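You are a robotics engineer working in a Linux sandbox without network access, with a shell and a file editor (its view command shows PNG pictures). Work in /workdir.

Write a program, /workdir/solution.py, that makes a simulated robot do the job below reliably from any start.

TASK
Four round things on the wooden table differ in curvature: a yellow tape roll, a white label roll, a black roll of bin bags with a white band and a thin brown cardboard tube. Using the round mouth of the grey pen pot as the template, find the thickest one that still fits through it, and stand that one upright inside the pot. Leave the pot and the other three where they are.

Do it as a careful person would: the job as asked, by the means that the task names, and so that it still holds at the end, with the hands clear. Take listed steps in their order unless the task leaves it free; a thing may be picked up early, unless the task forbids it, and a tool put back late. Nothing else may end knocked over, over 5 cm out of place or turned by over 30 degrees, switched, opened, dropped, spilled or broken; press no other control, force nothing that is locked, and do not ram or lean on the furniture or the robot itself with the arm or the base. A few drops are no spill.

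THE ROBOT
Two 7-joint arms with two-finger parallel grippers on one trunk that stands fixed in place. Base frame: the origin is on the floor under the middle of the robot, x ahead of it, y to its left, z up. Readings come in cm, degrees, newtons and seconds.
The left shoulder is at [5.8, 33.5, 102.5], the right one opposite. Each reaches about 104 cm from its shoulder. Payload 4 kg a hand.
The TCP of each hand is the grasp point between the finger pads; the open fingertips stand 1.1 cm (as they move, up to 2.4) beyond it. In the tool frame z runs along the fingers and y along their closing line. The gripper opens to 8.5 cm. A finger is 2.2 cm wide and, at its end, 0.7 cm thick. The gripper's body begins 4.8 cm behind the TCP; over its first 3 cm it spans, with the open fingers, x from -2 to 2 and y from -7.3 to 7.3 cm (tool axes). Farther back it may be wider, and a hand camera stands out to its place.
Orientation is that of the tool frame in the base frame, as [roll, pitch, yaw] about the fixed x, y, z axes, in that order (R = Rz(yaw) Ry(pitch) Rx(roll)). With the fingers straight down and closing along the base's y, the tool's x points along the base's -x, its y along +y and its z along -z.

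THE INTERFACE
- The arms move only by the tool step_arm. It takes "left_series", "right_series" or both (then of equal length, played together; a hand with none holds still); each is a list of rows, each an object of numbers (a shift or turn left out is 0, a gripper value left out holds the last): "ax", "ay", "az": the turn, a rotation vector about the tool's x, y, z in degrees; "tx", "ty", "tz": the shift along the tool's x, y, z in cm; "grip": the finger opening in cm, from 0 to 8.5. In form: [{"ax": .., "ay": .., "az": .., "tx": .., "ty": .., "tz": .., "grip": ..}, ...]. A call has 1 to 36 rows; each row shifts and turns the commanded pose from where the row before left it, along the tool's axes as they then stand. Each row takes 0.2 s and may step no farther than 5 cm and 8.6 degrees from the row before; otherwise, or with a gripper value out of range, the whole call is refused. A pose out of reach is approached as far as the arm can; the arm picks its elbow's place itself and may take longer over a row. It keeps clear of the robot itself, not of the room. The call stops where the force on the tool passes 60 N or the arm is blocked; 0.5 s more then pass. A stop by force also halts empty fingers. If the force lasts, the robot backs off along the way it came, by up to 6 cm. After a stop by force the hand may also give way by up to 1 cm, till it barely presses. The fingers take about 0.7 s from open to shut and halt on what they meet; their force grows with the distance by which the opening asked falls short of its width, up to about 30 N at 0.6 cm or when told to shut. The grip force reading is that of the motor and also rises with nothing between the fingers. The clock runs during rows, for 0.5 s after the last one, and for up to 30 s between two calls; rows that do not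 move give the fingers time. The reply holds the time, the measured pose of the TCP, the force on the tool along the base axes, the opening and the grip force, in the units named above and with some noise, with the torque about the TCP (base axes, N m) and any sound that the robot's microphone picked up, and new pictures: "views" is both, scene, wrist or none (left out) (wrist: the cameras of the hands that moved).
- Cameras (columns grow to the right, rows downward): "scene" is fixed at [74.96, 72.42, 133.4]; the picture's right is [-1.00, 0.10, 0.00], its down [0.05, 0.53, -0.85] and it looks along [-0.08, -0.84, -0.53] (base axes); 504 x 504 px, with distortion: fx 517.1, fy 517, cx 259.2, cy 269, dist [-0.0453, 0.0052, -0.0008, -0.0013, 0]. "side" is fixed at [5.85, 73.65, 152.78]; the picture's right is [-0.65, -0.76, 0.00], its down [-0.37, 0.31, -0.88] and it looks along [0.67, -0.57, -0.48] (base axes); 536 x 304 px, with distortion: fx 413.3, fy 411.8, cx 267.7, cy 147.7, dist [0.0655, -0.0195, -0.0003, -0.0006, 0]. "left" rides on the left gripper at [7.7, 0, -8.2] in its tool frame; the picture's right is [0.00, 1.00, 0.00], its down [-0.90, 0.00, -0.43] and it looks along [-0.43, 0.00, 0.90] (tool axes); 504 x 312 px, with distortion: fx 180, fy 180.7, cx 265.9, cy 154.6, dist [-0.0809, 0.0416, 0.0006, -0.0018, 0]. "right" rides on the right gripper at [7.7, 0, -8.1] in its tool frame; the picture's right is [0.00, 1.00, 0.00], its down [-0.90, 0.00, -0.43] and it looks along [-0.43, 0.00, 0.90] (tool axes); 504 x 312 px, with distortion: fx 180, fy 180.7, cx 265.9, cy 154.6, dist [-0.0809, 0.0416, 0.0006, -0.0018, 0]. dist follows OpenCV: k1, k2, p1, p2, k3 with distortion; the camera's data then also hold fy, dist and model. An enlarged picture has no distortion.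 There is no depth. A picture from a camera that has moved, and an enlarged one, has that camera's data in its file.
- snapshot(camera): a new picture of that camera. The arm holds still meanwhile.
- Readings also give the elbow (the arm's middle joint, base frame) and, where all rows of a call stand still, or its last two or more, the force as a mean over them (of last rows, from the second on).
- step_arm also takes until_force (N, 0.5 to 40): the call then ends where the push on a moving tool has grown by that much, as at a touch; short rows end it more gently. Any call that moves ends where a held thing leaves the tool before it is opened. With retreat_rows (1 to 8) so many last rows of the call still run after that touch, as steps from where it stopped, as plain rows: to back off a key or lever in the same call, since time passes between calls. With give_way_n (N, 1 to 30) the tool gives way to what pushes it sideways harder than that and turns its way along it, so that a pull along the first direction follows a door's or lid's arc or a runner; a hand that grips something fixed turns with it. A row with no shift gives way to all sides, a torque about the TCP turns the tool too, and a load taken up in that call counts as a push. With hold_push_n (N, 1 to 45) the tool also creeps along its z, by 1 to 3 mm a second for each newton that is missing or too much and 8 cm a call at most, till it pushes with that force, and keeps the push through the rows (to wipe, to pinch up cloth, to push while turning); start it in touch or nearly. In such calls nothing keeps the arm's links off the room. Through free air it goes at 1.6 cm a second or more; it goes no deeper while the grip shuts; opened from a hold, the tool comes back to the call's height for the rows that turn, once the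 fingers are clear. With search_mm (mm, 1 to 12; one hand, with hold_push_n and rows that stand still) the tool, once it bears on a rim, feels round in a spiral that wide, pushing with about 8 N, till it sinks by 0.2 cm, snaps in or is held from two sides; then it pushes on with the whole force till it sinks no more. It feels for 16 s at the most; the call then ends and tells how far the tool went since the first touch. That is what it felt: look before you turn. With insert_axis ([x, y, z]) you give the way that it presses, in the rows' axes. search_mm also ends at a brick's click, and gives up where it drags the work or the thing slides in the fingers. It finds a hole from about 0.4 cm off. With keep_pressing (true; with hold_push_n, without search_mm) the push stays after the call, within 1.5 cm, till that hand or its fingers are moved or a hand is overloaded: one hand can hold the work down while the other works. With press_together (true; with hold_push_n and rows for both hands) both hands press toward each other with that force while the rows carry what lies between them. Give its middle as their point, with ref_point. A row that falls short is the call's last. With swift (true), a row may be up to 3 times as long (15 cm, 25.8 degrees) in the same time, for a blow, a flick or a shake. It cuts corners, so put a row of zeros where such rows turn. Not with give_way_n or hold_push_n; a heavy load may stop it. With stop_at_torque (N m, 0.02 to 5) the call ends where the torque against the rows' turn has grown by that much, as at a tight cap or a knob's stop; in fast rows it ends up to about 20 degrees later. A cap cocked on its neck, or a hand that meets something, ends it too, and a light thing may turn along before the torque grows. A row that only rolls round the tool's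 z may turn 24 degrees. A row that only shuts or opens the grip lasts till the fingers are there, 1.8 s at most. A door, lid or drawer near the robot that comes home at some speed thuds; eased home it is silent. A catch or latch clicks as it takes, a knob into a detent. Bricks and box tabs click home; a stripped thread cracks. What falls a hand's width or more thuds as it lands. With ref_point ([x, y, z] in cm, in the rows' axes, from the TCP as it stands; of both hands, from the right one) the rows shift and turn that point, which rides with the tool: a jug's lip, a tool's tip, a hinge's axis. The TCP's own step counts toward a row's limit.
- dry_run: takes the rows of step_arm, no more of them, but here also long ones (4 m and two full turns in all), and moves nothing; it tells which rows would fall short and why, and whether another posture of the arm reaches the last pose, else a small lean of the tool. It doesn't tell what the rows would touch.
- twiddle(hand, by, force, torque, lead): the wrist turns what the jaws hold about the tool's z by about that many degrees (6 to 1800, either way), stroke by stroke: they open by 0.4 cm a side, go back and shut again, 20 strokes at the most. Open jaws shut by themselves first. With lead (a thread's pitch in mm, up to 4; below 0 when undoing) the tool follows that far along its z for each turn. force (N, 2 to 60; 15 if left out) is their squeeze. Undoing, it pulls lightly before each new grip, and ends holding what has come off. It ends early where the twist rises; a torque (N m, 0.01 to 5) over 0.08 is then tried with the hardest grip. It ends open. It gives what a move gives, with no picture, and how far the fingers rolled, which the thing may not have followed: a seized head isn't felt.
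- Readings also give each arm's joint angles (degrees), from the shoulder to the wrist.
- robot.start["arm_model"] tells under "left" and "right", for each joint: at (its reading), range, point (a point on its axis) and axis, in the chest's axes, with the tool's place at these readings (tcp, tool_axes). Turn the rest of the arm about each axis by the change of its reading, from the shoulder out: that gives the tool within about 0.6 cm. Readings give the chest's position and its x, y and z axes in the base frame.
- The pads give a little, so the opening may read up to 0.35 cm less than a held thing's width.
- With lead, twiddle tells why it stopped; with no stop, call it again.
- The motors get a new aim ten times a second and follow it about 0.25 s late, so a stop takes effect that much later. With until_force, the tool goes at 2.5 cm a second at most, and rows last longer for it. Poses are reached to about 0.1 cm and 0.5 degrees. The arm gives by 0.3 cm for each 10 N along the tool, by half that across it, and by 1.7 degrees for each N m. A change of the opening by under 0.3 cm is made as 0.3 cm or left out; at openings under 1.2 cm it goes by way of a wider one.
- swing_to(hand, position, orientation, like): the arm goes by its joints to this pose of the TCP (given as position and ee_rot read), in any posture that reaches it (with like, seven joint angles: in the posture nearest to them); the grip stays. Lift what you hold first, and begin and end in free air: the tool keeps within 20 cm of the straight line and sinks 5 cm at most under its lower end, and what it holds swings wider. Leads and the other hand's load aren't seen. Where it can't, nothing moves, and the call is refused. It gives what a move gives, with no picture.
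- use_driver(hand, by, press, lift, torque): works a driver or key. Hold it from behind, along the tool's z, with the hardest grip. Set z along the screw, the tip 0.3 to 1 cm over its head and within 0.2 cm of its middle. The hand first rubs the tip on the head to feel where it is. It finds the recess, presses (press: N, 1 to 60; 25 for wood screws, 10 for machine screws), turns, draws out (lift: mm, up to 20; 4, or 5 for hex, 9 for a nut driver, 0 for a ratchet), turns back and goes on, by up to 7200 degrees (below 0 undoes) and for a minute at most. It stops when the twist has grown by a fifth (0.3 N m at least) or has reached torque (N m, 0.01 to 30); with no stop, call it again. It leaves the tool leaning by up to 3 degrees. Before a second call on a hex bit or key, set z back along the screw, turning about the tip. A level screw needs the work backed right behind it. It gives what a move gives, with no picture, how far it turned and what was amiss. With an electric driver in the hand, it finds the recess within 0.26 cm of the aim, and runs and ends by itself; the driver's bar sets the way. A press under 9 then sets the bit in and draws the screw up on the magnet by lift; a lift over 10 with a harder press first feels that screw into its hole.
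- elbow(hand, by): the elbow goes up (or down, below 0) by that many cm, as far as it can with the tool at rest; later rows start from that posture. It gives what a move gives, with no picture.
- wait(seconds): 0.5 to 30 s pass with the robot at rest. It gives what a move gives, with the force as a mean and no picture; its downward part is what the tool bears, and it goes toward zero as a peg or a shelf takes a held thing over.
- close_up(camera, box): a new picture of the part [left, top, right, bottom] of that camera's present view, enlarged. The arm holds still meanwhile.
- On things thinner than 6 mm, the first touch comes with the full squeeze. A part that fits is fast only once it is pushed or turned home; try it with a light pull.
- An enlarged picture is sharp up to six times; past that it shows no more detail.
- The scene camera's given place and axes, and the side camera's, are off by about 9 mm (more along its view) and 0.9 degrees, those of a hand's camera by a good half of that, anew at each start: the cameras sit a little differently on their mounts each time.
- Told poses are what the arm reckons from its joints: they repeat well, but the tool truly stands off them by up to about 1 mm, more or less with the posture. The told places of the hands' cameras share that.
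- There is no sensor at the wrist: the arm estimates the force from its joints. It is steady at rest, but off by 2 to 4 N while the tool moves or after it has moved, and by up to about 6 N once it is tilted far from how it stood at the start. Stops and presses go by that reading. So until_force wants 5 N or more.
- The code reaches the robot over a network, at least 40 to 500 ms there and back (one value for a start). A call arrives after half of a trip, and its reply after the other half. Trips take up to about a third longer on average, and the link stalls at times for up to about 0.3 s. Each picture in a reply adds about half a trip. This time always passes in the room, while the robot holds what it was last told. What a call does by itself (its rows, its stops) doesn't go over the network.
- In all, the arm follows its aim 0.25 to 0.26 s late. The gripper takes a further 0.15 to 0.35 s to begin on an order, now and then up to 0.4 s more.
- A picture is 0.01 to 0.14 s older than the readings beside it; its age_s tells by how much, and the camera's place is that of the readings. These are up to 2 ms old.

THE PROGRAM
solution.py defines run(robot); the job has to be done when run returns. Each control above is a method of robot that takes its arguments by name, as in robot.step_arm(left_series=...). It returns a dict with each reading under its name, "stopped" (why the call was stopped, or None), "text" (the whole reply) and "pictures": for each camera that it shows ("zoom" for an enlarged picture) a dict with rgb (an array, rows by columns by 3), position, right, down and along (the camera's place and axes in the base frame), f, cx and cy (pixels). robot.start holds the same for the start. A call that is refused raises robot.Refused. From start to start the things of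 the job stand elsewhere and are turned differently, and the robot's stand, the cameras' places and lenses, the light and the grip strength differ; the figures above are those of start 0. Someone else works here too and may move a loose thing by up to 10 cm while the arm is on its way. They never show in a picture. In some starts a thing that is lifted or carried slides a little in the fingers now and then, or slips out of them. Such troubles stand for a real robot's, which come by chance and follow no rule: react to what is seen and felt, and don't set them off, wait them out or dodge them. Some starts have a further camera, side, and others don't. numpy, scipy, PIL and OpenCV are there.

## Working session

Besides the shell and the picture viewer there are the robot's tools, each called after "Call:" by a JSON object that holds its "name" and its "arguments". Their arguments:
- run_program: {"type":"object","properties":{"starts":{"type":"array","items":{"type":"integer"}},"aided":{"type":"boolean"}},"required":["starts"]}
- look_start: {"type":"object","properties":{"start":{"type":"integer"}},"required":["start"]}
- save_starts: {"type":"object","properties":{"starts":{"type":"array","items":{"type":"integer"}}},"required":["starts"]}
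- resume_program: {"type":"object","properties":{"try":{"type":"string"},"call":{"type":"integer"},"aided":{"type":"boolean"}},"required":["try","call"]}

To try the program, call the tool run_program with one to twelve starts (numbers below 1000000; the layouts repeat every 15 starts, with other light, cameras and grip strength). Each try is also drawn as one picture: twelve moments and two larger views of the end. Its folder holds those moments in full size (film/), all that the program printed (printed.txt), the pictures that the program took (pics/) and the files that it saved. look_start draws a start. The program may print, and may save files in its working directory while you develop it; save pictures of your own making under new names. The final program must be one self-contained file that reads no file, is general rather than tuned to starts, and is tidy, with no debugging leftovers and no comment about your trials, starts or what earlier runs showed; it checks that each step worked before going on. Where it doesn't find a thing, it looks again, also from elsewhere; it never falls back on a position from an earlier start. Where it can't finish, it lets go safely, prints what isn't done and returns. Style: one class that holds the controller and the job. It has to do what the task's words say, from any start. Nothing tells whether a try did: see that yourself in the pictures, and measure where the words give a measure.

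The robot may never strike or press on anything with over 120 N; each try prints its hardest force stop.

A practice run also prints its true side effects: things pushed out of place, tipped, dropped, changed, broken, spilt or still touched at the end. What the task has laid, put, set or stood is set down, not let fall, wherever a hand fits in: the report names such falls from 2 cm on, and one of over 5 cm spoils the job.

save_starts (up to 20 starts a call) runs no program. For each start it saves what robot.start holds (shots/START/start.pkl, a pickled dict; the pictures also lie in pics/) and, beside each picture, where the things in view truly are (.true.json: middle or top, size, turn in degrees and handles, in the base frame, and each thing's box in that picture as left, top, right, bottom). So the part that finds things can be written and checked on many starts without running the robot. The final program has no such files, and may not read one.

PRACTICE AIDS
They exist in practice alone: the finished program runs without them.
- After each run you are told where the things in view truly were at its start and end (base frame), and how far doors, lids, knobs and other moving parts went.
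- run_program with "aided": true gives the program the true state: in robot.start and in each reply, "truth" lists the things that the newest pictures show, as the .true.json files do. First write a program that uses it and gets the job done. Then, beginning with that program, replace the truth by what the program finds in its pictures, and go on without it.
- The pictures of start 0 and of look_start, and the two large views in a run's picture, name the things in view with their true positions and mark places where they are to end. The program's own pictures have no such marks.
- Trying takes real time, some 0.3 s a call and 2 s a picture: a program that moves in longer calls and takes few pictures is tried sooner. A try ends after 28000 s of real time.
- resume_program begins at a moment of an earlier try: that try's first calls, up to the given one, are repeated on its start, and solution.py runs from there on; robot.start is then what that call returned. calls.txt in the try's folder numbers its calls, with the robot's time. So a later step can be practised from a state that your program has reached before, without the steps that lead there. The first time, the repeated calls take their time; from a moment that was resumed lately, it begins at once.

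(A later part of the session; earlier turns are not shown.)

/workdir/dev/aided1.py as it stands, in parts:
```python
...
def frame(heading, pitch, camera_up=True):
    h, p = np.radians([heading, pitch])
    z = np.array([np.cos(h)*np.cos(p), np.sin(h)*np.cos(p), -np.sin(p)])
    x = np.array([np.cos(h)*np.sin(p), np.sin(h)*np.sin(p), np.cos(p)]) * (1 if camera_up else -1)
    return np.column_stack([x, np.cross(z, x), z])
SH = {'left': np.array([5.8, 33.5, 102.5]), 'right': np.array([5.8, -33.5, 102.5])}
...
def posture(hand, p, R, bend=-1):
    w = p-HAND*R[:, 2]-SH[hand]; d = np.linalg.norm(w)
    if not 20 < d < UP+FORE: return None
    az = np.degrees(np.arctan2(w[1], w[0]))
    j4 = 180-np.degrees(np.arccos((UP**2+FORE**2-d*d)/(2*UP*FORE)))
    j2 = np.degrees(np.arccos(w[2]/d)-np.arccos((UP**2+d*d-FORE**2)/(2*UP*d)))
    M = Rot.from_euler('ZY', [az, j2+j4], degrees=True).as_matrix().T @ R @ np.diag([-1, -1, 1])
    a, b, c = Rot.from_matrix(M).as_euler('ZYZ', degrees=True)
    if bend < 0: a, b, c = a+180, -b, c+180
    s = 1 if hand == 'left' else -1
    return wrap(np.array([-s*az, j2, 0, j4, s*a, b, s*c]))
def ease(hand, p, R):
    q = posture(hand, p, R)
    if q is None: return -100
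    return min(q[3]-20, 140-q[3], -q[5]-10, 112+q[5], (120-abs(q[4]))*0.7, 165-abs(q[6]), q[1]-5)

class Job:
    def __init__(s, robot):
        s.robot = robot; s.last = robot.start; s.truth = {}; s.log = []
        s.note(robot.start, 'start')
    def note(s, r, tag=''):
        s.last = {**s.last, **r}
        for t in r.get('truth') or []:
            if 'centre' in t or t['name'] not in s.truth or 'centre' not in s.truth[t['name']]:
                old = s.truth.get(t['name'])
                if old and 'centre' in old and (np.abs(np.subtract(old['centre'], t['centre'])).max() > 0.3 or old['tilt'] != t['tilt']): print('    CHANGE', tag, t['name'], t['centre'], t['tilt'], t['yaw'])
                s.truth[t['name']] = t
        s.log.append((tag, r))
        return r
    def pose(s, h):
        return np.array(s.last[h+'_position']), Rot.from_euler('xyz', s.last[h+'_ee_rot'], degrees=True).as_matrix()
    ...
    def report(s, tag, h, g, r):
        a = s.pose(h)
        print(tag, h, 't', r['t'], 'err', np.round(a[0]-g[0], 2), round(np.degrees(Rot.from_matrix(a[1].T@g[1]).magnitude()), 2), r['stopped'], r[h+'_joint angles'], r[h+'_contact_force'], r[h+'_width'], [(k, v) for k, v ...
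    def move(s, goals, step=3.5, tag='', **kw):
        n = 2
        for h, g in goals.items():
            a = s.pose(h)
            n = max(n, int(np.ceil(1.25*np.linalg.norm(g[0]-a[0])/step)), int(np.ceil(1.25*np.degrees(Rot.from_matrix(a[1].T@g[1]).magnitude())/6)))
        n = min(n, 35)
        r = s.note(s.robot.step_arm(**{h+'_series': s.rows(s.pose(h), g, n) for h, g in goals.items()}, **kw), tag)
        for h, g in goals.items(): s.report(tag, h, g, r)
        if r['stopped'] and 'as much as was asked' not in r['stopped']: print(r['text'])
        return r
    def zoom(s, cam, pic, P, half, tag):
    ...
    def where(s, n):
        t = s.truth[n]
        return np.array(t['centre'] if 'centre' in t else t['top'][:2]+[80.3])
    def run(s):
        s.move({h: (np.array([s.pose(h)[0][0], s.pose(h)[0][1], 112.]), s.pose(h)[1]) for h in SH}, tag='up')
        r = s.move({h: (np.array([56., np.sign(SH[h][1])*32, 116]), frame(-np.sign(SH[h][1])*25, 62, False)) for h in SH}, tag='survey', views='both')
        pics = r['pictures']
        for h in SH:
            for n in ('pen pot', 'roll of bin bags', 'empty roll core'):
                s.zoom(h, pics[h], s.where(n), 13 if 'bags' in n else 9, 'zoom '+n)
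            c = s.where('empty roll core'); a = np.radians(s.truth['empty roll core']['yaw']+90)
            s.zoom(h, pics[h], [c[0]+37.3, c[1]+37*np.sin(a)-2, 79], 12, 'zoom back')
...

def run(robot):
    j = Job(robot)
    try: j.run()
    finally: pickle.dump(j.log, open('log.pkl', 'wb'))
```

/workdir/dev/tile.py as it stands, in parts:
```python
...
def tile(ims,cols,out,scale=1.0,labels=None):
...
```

```bash
cd /workdir; python3 - <<'E'
src=open('dev/aided1.py').read()
src=src.replace("class Job:","DBG=[]\n_print=print\ndef print(*a): DBG.append(' '.join(str(x) for x in a))\n\nclass Job:")
src=src.replace("print('    CHANGE', tag, t['name'], t['centre'], t['tilt'], t['yaw'])","(_print if tag not in ('lift','carry','align','down','observer','back') or 'bags' not in t['name'] else print)('    CHANGE', tag, t['name'], t['centre'], t['tilt'], t['yaw'])")
src=src.replace("print(r['text'])","_print(tag, r['stopped'][:70], r[h+'_position'])")
src=src.replace("    if bend < 0: a, b, c","    if bend < 0 or (bend == 0 and abs(a) > 90): a, b, c")
i=src.index('    def run(s):'); j=src.index('def run(robot):')
new='''    def swing(s, h, g, bend=-1):
        like = posture(h, *g, bend)
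        r = s.note(s.robot.swing_to(hand=h, position=g[0].tolist(), orientation=Rot.from_matrix(g[1]).as_euler('xyz', degrees=True).tolist(), like=like.tolist()), 'swing'); print(like); s.report('swing', h, g, r)
    def run(s):
        s.move({h: (np.array([s.pose(h)[0][0], s.pose(h)[0][1], 112.]), s.pose(h)[1]) for h in SH}, tag='up')
        look = {h: (np.array([47., np.sign(SH[h][1])*30, 120]), frame(-np.sign(SH[h][1])*20, 42)) for h in SH}
        pics = {}
        for h in SH:
            s.swing(h, look[h], 0)
        for h in SH:
            pics[h] = s.note(s.robot.snapshot(camera=h), 'survey')['pictures'][h]
        for h in SH:
            for n in ('pen pot', 'roll of bin bags', 'empty roll core'):
                s.zoom(h, pics[h], s.where(n), 13 if 'bags' in n else 9, 'zoom '+n)
            c = s.where('empty roll core'); a = np.radians(s.truth['empty roll core']['yaw']+90)
            s.zoom(h, pics[h], [c[0]+37.3, c[1]+37*np.sin(a)-2, 79], 12, 'zoom back')
        def at(q, z, heading, pitch, back=0):
            a = np.radians(heading)
            return np.array([q[0]-back*np.cos(a), q[1]-back*np.sin(a), z]), frame(heading, pitch)
        roll, pot = s.where('roll of bin bags'), s.where('pen pot')
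        best = None
        for h in SH:
            for pitch in (10, 15, 20, 25, 30):
                sc = []
                for q in (roll, pot):
                    d = q-SH[h]; rad = np.degrees(np.arctan2(d[1], d[0]))
                    sc.append(max((min(25, *(ease(h, *at(q, z, rad+o, pitch, b)) for z, b in ((91, 0), (104, 0), (93, 10), (108, 14))))-0.2*abs(o), rad+o) for o in range(-75, 76, 15)))
                c = (min(sc)[0]+0.2*pitch, h, pitch, sc[0][1], sc[1][1])
                if best is None or c > best: best = c
        print('plan', best)
        _, h, pitch, hr, hp = best
        o = 'left' if h == 'right' else 'right'
        s.swing(h, at(roll, 108, hr, pitch, 14))
        def lost():
            if s.last[h+'_width'] > 4: return False
            _print('LOST at', s.last['t'], s.last[h+'_position'])
            s.note(s.robot.snapshot(camera=o), 'lost')
            s.note(s.robot.wait(seconds=2)); s.note(s.robot.snapshot(camera=o), 'lost'); s.note(s.robot.snapshot(camera=h), 'lost')
            _print(s.truth['roll of bin bags'])
            p, R = s.pose(h)
            s.note(s.robot.step_arm(**{h+'_series': [dict(grip=8.5)]}), 'open')
            s.move({h: (p-10*R[:, 2]+[0, 0, 4], R)}, tag='off')
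            return True
        for attempt in range(3):
            if s.truth['roll of bin bags']['tilt'] > 10: return
            s.note(s.robot.snapshot(camera=h), 'above'); roll = s.where('roll of bin bags')
            for k in range(3):
                s.move({h: at(roll, 93, hr, pitch, 10)}, tag='pre', views='wrist'); new = s.where('roll of bin bags')
                if np.linalg.norm(new-roll) < 0.5: break
                roll = new
            s.move({h: at(roll, 91, hr, pitch)}, step=2, tag='in', views='wrist')
            r = s.note(s.robot.step_arm(**{h+'_series': [dict(grip=0.)]}, views='wrist'), 'grip'); print('grip', r[h+'_width'], r[h+'_grip_force'])
            if lost(): continue
            s.move({h: at(roll, 104, hr, pitch, max(0, np.linalg.norm((roll-SH[h])[:2])-94))}, step=2, tag='lift', views='wrist')
            if lost(): continue
            pot = s.where('pen pot')
            s.move({h: at(pot, 104, hp, pitch)}, step=2.5, tag='carry', views='wrist')
            if lost(): continue
            r = s.note(s.robot.snapshot(camera=o), 'observer')
            pot = s.where('pen pot')
            s.zoom(o, r['pictures'][o], pot+[0, 0, 10], 16, 'zoom over')
            t = s.truth['roll of bin bags']; off = np.array(t['centre'])-s.pose(h)[0]
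            if abs(off[2]+6.1) > 0.35 or t['tilt'] > 2 or np.linalg.norm(off[:2]) > 0.4: _print('SLID', off.round(1), t['tilt'])
            s.move({h: at(pot, 103.5, hp, pitch)}, tag='align')
            r = s.move({h: at(pot, 90.5, hp, pitch)}, step=1, tag='down', until_force=6, views='wrist')
            if abs(r[h+'_position'][2]-91.4) > 0.4: _print('set down at', r[h+'_position'][2])
            if lost(): continue
            r = s.note(s.robot.step_arm(**{h+'_series': [dict(grip=8.5)]}), 'open')
            s.move({h: at(pot, 93, hp, pitch, 10)}, step=2, tag='back', views='wrist')
            s.move({h: at(pot, 108, hp, pitch, 14)}, tag='away', views='wrist')
            return

def run(robot):
    j = Job(robot)
    try: j.run()
    finally:
        pickle.dump(j.log, open('log.pkl', 'wb')); open('dbg.txt', 'w').write('\\n'.join(DBG))
'''
open('solution.py','w').write(src[:i]+new)
E
cp solution.py dev/aided2.py
```

```text
(no output)
```

Call:
{"name": "run_program", "arguments": {"starts": [1,6,7,8,9,10,11,12,13,14,15,17], "aided": true}}

```text
start 1: the program ran to its end; ended at 63 s after 27 calls; force stops 0; side effects: none; picture: runs/005_start1/film.png
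truly, at the start (base frame, cm): roll of bin bags middle [68.8, 31.9, 84.9], turned -42.0 degrees; pen pot top [82.0, -11.3, 75.8], turned 46.0 degrees; empty roll core middle [70.2, 4.0, 77.0], turned -88.0 degrees; pen pot middle [82.0, -11.3, 80.3], turned 46.0 degrees
truly, at the end (base frame, cm): roll of bin bags middle [82.3, -11.3, 85.3], turned -87.0 degrees; pen pot top [82.0, -11.3, 75.8], turned 46.0 degrees; pen pot middle [82.0, -11.3, 80.3], turned 46.0 degrees; empty roll core middle [70.2, 4.0, 77.0], turned -88.0 degrees

start 6: the program ran to its end; ended at 68 s after 39 calls; force stops 0; side effects: none; picture: runs/005_start6/film.png
truly, at the start (base frame, cm): roll of bin bags middle [86.4, 0.6, 84.9], turned -95.0 degrees; pen pot top [85.9, -16.2, 75.8], turned 157.0 degrees; empty roll core middle [66.4, -9.7, 77.0], turned -95.0 degrees; pen pot middle [85.9, -16.2, 80.3], turned 157.0 degrees
truly, at the end (base frame, cm): roll of bin bags middle [86.0, -16.2, 85.3], turned -140.0 degrees; pen pot top [85.9, -16.2, 75.8], turned 157.0 degrees; pen pot middle [85.9, -16.2, 80.3], turned 157.0 degrees; empty roll core middle [66.4, -9.7, 77.0], turned -95.0 degrees; label roll middle [102.5, -22.6, 79.4], turned -95.0 degrees
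carry stopped in row 7 (right hand): the held thing left the tool; the comma [86.0, -11.25, 103.97]
LOST at 37.2 [86.0, -11.25, 103.97]
    CHANGE lost roll of bin bags [86.0, -6.9, 85.0] 1 -112.0
    CHANGE  roll of bin bags [86.1, -7.0, 84.9] 0 -112.0
{'name': 'roll of bin bags', 'centre': [86.1, -7.0, 84.9], 'size': [5.2, 5.2, 19.0], 'yaw': -112.0, 'tilt': 0, 'foot_top_z': [75.4, 94.4]}
SLID [ 0.  -0.1 -6.6] 1
set down at 91.94

start 7: the program ran to its end; ended at 46 s after 27 calls; force stops 0; side effects: none; picture: runs/005_start7/film.png
truly, at the start (base frame, cm): roll of bin bags middle [84.8, 28.8, 84.9], turned 130.0 degrees; pen pot top [80.2, -22.4, 75.8], turned -166.0 degrees; empty roll core middle [63.7, 3.8, 77.0], turned -85.0 degrees
truly, at the end (base frame, cm): roll of bin bags middle [80.3, -23.0, 85.3], turned 110.0 degrees; pen pot top [80.2, -22.4, 75.8], turned -166.0 degrees; pen pot middle [80.2, -22.4, 80.3], turned -166.0 degrees; empty roll core middle [63.7, 3.8, 77.0], turned -85.0 degrees
    CHANGE grip roll of bin bags [84.9, 28.7, 85.0] 1 130.0
SLID [ 0.1 -0.3 -9.2] 2
set down at 94.6
    CHANGE open roll of bin bags [80.2, -23.0, 85.3] 0 110.0

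start 8: the program ran to its end; ended at 76 s after 38 calls; force stops 0; side effects: pen pot was pushed out of place; picture: runs/005_start8/film.png
truly, at the start (base frame, cm): roll of bin bags middle [75.5, 26.7, 84.9], turned 161.0 degrees; pen pot top [85.2, -26.4, 75.8], turned 165.0 degrees; empty roll core middle [68.1, -6.0, 77.0], turned -93.0 degrees; pen pot middle [85.2, -26.4, 80.3], turned 165.0 degrees
truly, at the end (base frame, cm): roll of bin bags middle [86.3, -33.1, 84.9], turned 104.0 degrees; pen pot top [86.7, -39.6, 75.8], turned 170.0 degrees; pen pot middle [86.7, -39.6, 80.3], turned 170.0 degrees
lift stopped in row 6 (right hand): the held thing left the tool; the comma [75.45, 26.75, 98.83]
LOST at 36.3 [75.45, 26.75, 98.83]
{'name': 'roll of bin bags', 'centre': [75.6, 26.8, 84.9], 'size': [5.2, 5.2, 19.0], 'yaw': 159.0, 'tilt': 0, 'foot_top_z': [75.4, 94.4]}
    CHANGE carry pen pot [86.0, -33.2, 80.3] 0 170.0
SLID [  0.1  -0.1 -10.2] 0
    CHANGE align pen pot [86.7, -39.6, 80.3] 0 170.0
set down at 95.11

start 9: the program ran to its end; ended at 49 s after 27 calls; force stops 0; side effects: none; picture: runs/005_start9/film.png
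truly, at the start (base frame, cm): roll of bin bags middle [91.1, -9.7, 84.9], turned 178.0 degrees; pen pot top [69.2, -10.4, 75.8], turned -166.0 degrees; pen pot middle [69.2, -10.4, 80.3], turned -166.0 degrees; empty roll core middle [71.2, -0.2, 77.0], turned -94.0 degrees
truly, at the end (base frame, cm): roll of bin bags middle [69.2, -10.0, 85.3], turned -117.0 degrees; pen pot top [69.2, -10.4, 75.8], turned -166.0 degrees; pen pot middle [69.2, -10.4, 80.3], turned -166.0 degrees; empty roll core middle [71.2, -0.2, 77.0], turned -94.0 degrees

start 10: the program ran to its end; ended at 68 s after 39 calls; force stops 0; side effects: none; picture: runs/005_start10/film.png
truly, at the start (base frame, cm): roll of bin bags middle [70.5, 19.1, 84.9], turned 50.0 degrees; pen pot top [87.1, -22.2, 75.8], turned -90.0 degrees; empty roll core middle [68.8, 0.2, 77.0], turned -89.0 degrees; pen pot middle [87.1, -22.2, 80.3], turned -90.0 degrees
truly, at the end (base frame, cm): roll of bin bags middle [87.0, -22.2, 85.3], turned -17.0 degrees; pen pot top [87.1, -22.2, 75.8], turned -90.0 degrees; pen pot middle [87.1, -22.2, 80.3], turned -90.0 degrees; empty roll core middle [68.8, 0.2, 77.0], turned -89.0 degrees
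carry stopped in row 20 (right hand): the held thing left the tool; the comm [85.19, -17.99, 104.08]
LOST at 37.0 [85.19, -17.99, 104.08]
    CHANGE lost roll of bin bags [83.8, -14.7, 85.0] 2 19.0
    CHANGE  roll of bin bags [84.0, -14.8, 84.9] 0 19.0
{'name': 'roll of bin bags', 'centre': [84.0, -14.8, 84.9], 'size': [5.2, 5.2, 19.0], 'yaw': 19.0, 'tilt': 0, 'foot_top_z': [75.4, 94.4]}

start 11: the program ran to its end; ended at 56 s after 27 calls; force stops 0; side effects: none; picture: runs/005_start11/film.png
truly, at the start (base frame, cm): roll of bin bags middle [62.1, 5.7, 84.9], turned -93.0 degrees; pen pot top [60.2, -26.3, 75.8], turned -138.0 degrees; pen pot middle [60.2, -26.3, 80.3], turned -138.0 degrees; empty roll core middle [65.6, -11.5, 77.0], turned -96.0 degrees
truly, at the end (base frame, cm): roll of bin bags middle [60.3, -26.3, 85.3], turned -54.0 degrees; pen pot top [60.2, -26.3, 75.8], turned -138.0 degrees; pen pot middle [60.2, -26.3, 80.3], turned -138.0 degrees; empty roll core middle [65.6, -11.5, 77.0], turned -96.0 degrees

start 12: the program ran to its end; ended at 49 s after 27 calls; force stops 0; side effects: none; picture: runs/005_start12/film.png
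truly, at the start (base frame, cm): roll of bin bags middle [85.9, 11.8, 84.9], turned 27.0 degrees; pen pot top [91.9, -15.7, 75.8], turned 132.0 degrees; empty roll core middle [69.8, 4.3, 77.0], turned -86.0 degrees
truly, at the end (base frame, cm): roll of bin bags middle [92.1, -15.8, 85.3], turned -36.0 degrees; pen pot top [91.9, -15.7, 75.8], turned 132.0 degrees; pen pot middle [91.9, -15.7, 80.3], turned 132.0 degrees; empty roll core middle [69.8, 4.3, 77.0], turned -86.0 degrees; label roll middle [107.4, -3.3, 79.4], turned -86.0 degrees

start 13: the program ran to its end; ended at 41 s after 26 calls; force stops 0; side effects: none; picture: runs/005_start13/film.png
truly, at the start (base frame, cm): roll of bin bags middle [89.8, 14.8, 84.9], turned -163.0 degrees; pen pot top [89.7, -39.3, 75.8], turned 96.0 degrees; empty roll core middle [70.7, -5.9, 77.0], turned -96.0 degrees
truly, at the end (base frame, cm): roll of bin bags middle [82.1, -14.8, 78.0], turned 149.0 degrees; pen pot top [89.7, -39.3, 75.8], turned 96.0 degrees; empty roll core middle [70.7, -5.9, 77.0], turned -96.0 degrees; label roll middle [106.3, -20.0, 79.4], turned -96.0 degrees; pen pot middle [89.7, -39.3, 80.3], turned 96.0 degrees; packing tape roll middle [108.0, -5.0, 77.8], turned -96.0 degrees
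carry stopped in row 12 (right hand): the held thing left the tool; the comm [88.59, -8.58, 104.06]
LOST at 33.6 [88.59, -8.58, 104.06]
{'name': 'roll of bin bags', 'centre': [82.1, -14.8, 78.0], 'size': [5.2, 5.2, 19.0], 'yaw': 149.0, 'tilt': 90, 'foot_top_z': [74.4, 81.6]}

start 14: the program ran to its end; ended at 54 s after 27 calls; force stops 0; side effects: none; picture: runs/005_start14/film.png
truly, at the start (base frame, cm): roll of bin bags middle [76.6, -15.8, 84.9], turned 114.0 degrees; pen pot top [70.3, -28.8, 75.8], turned 48.0 degrees; empty roll core middle [63.0, -1.7, 77.0], turned -91.0 degrees; pen pot middle [70.3, -28.8, 80.3], turned 48.0 degrees
truly, at the end (base frame, cm): roll of bin bags middle [70.3, -28.6, 85.3], turned 120.0 degrees; pen pot top [70.3, -28.8, 75.8], turned 48.0 degrees; pen pot middle [70.3, -28.8, 80.3], turned 48.0 degrees; empty roll core middle [63.0, -1.7, 77.0], turned -91.0 degrees
    CHANGE open roll of bin bags [70.3, -28.6, 85.3] 0 120.0

start 15: the program ran to its end; ended at 46 s after 27 calls; force stops 0; side effects: none; picture: runs/005_start15/film.png
truly, at the start (base frame, cm): roll of bin bags middle [97.1, -4.0, 84.9], turned 26.0 degrees; pen pot top [91.7, 16.6, 75.8], turned 88.0 degrees; empty roll core middle [70.5, 5.1, 77.0], turned -88.0 degrees
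truly, at the end (base frame, cm): roll of bin bags middle [91.6, 16.6, 85.3], turned 36.0 degrees; pen pot top [91.7, 16.6, 75.8], turned 88.0 degrees; pen pot middle [91.7, 16.6, 80.3], turned 88.0 degrees; empty roll core middle [70.5, 5.1, 77.0], turned -88.0 degrees; packing tape roll middle [107.3, 11.1, 77.8], turned -88.0 degrees
    CHANGE grip roll of bin bags [97.1, -4.1, 85.0] 1 26.0
    CHANGE open roll of bin bags [91.6, 16.6, 85.3] 0 36.0

start 17: the program ran to its end; ended at 59 s after 37 calls; force stops 0; side effects: none; picture: runs/005_start17/film.png
truly, at the start (base frame, cm): roll of bin bags middle [92.3, 14.1, 84.9], turned 142.0 degrees; pen pot top [74.8, -30.5, 75.8], turned -40.0 degrees; empty roll core middle [67.6, 0.7, 77.0], turned -90.0 degrees; pen pot middle [74.8, -30.5, 80.3], turned -40.0 degrees
truly, at the end (base frame, cm): roll of bin bags middle [71.5, -5.7, 78.0], turned 80.0 degrees; pen pot top [74.8, -30.5, 75.8], turned -40.0 degrees; empty roll core middle [67.6, 0.7, 77.0], turned -90.0 degrees; pen pot middle [74.8, -30.5, 80.3], turned -40.0 degrees; label roll middle [104.6, -9.5, 79.4], turned -90.0 degrees
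lift stopped in row 7 (left hand): the held thing left the tool; the comman [92.37, 14.02, 100.69]
LOST at 30.9 [92.37, 14.02, 100.69]
{'name': 'roll of bin bags', 'centre': [92.2, 14.5, 84.9], 'size': [5.2, 5.2, 19.0], 'yaw': 138.0, 'tilt': 0, 'foot_top_z': [75.4, 94.4]}
carry stopped in row 15 (left hand): the held thing left the tool; the comma [81.94, -11.88, 104.01]
LOST at 51.5 [81.94, -11.88, 104.01]
{'name': 'roll of bin bags', 'centre': [71.5, -5.7, 78.0], 'size': [5.2, 5.2, 19.0], 'yaw': 80.0, 'tilt': 90, 'foot_top_z': [74.5, 81.6]}
```

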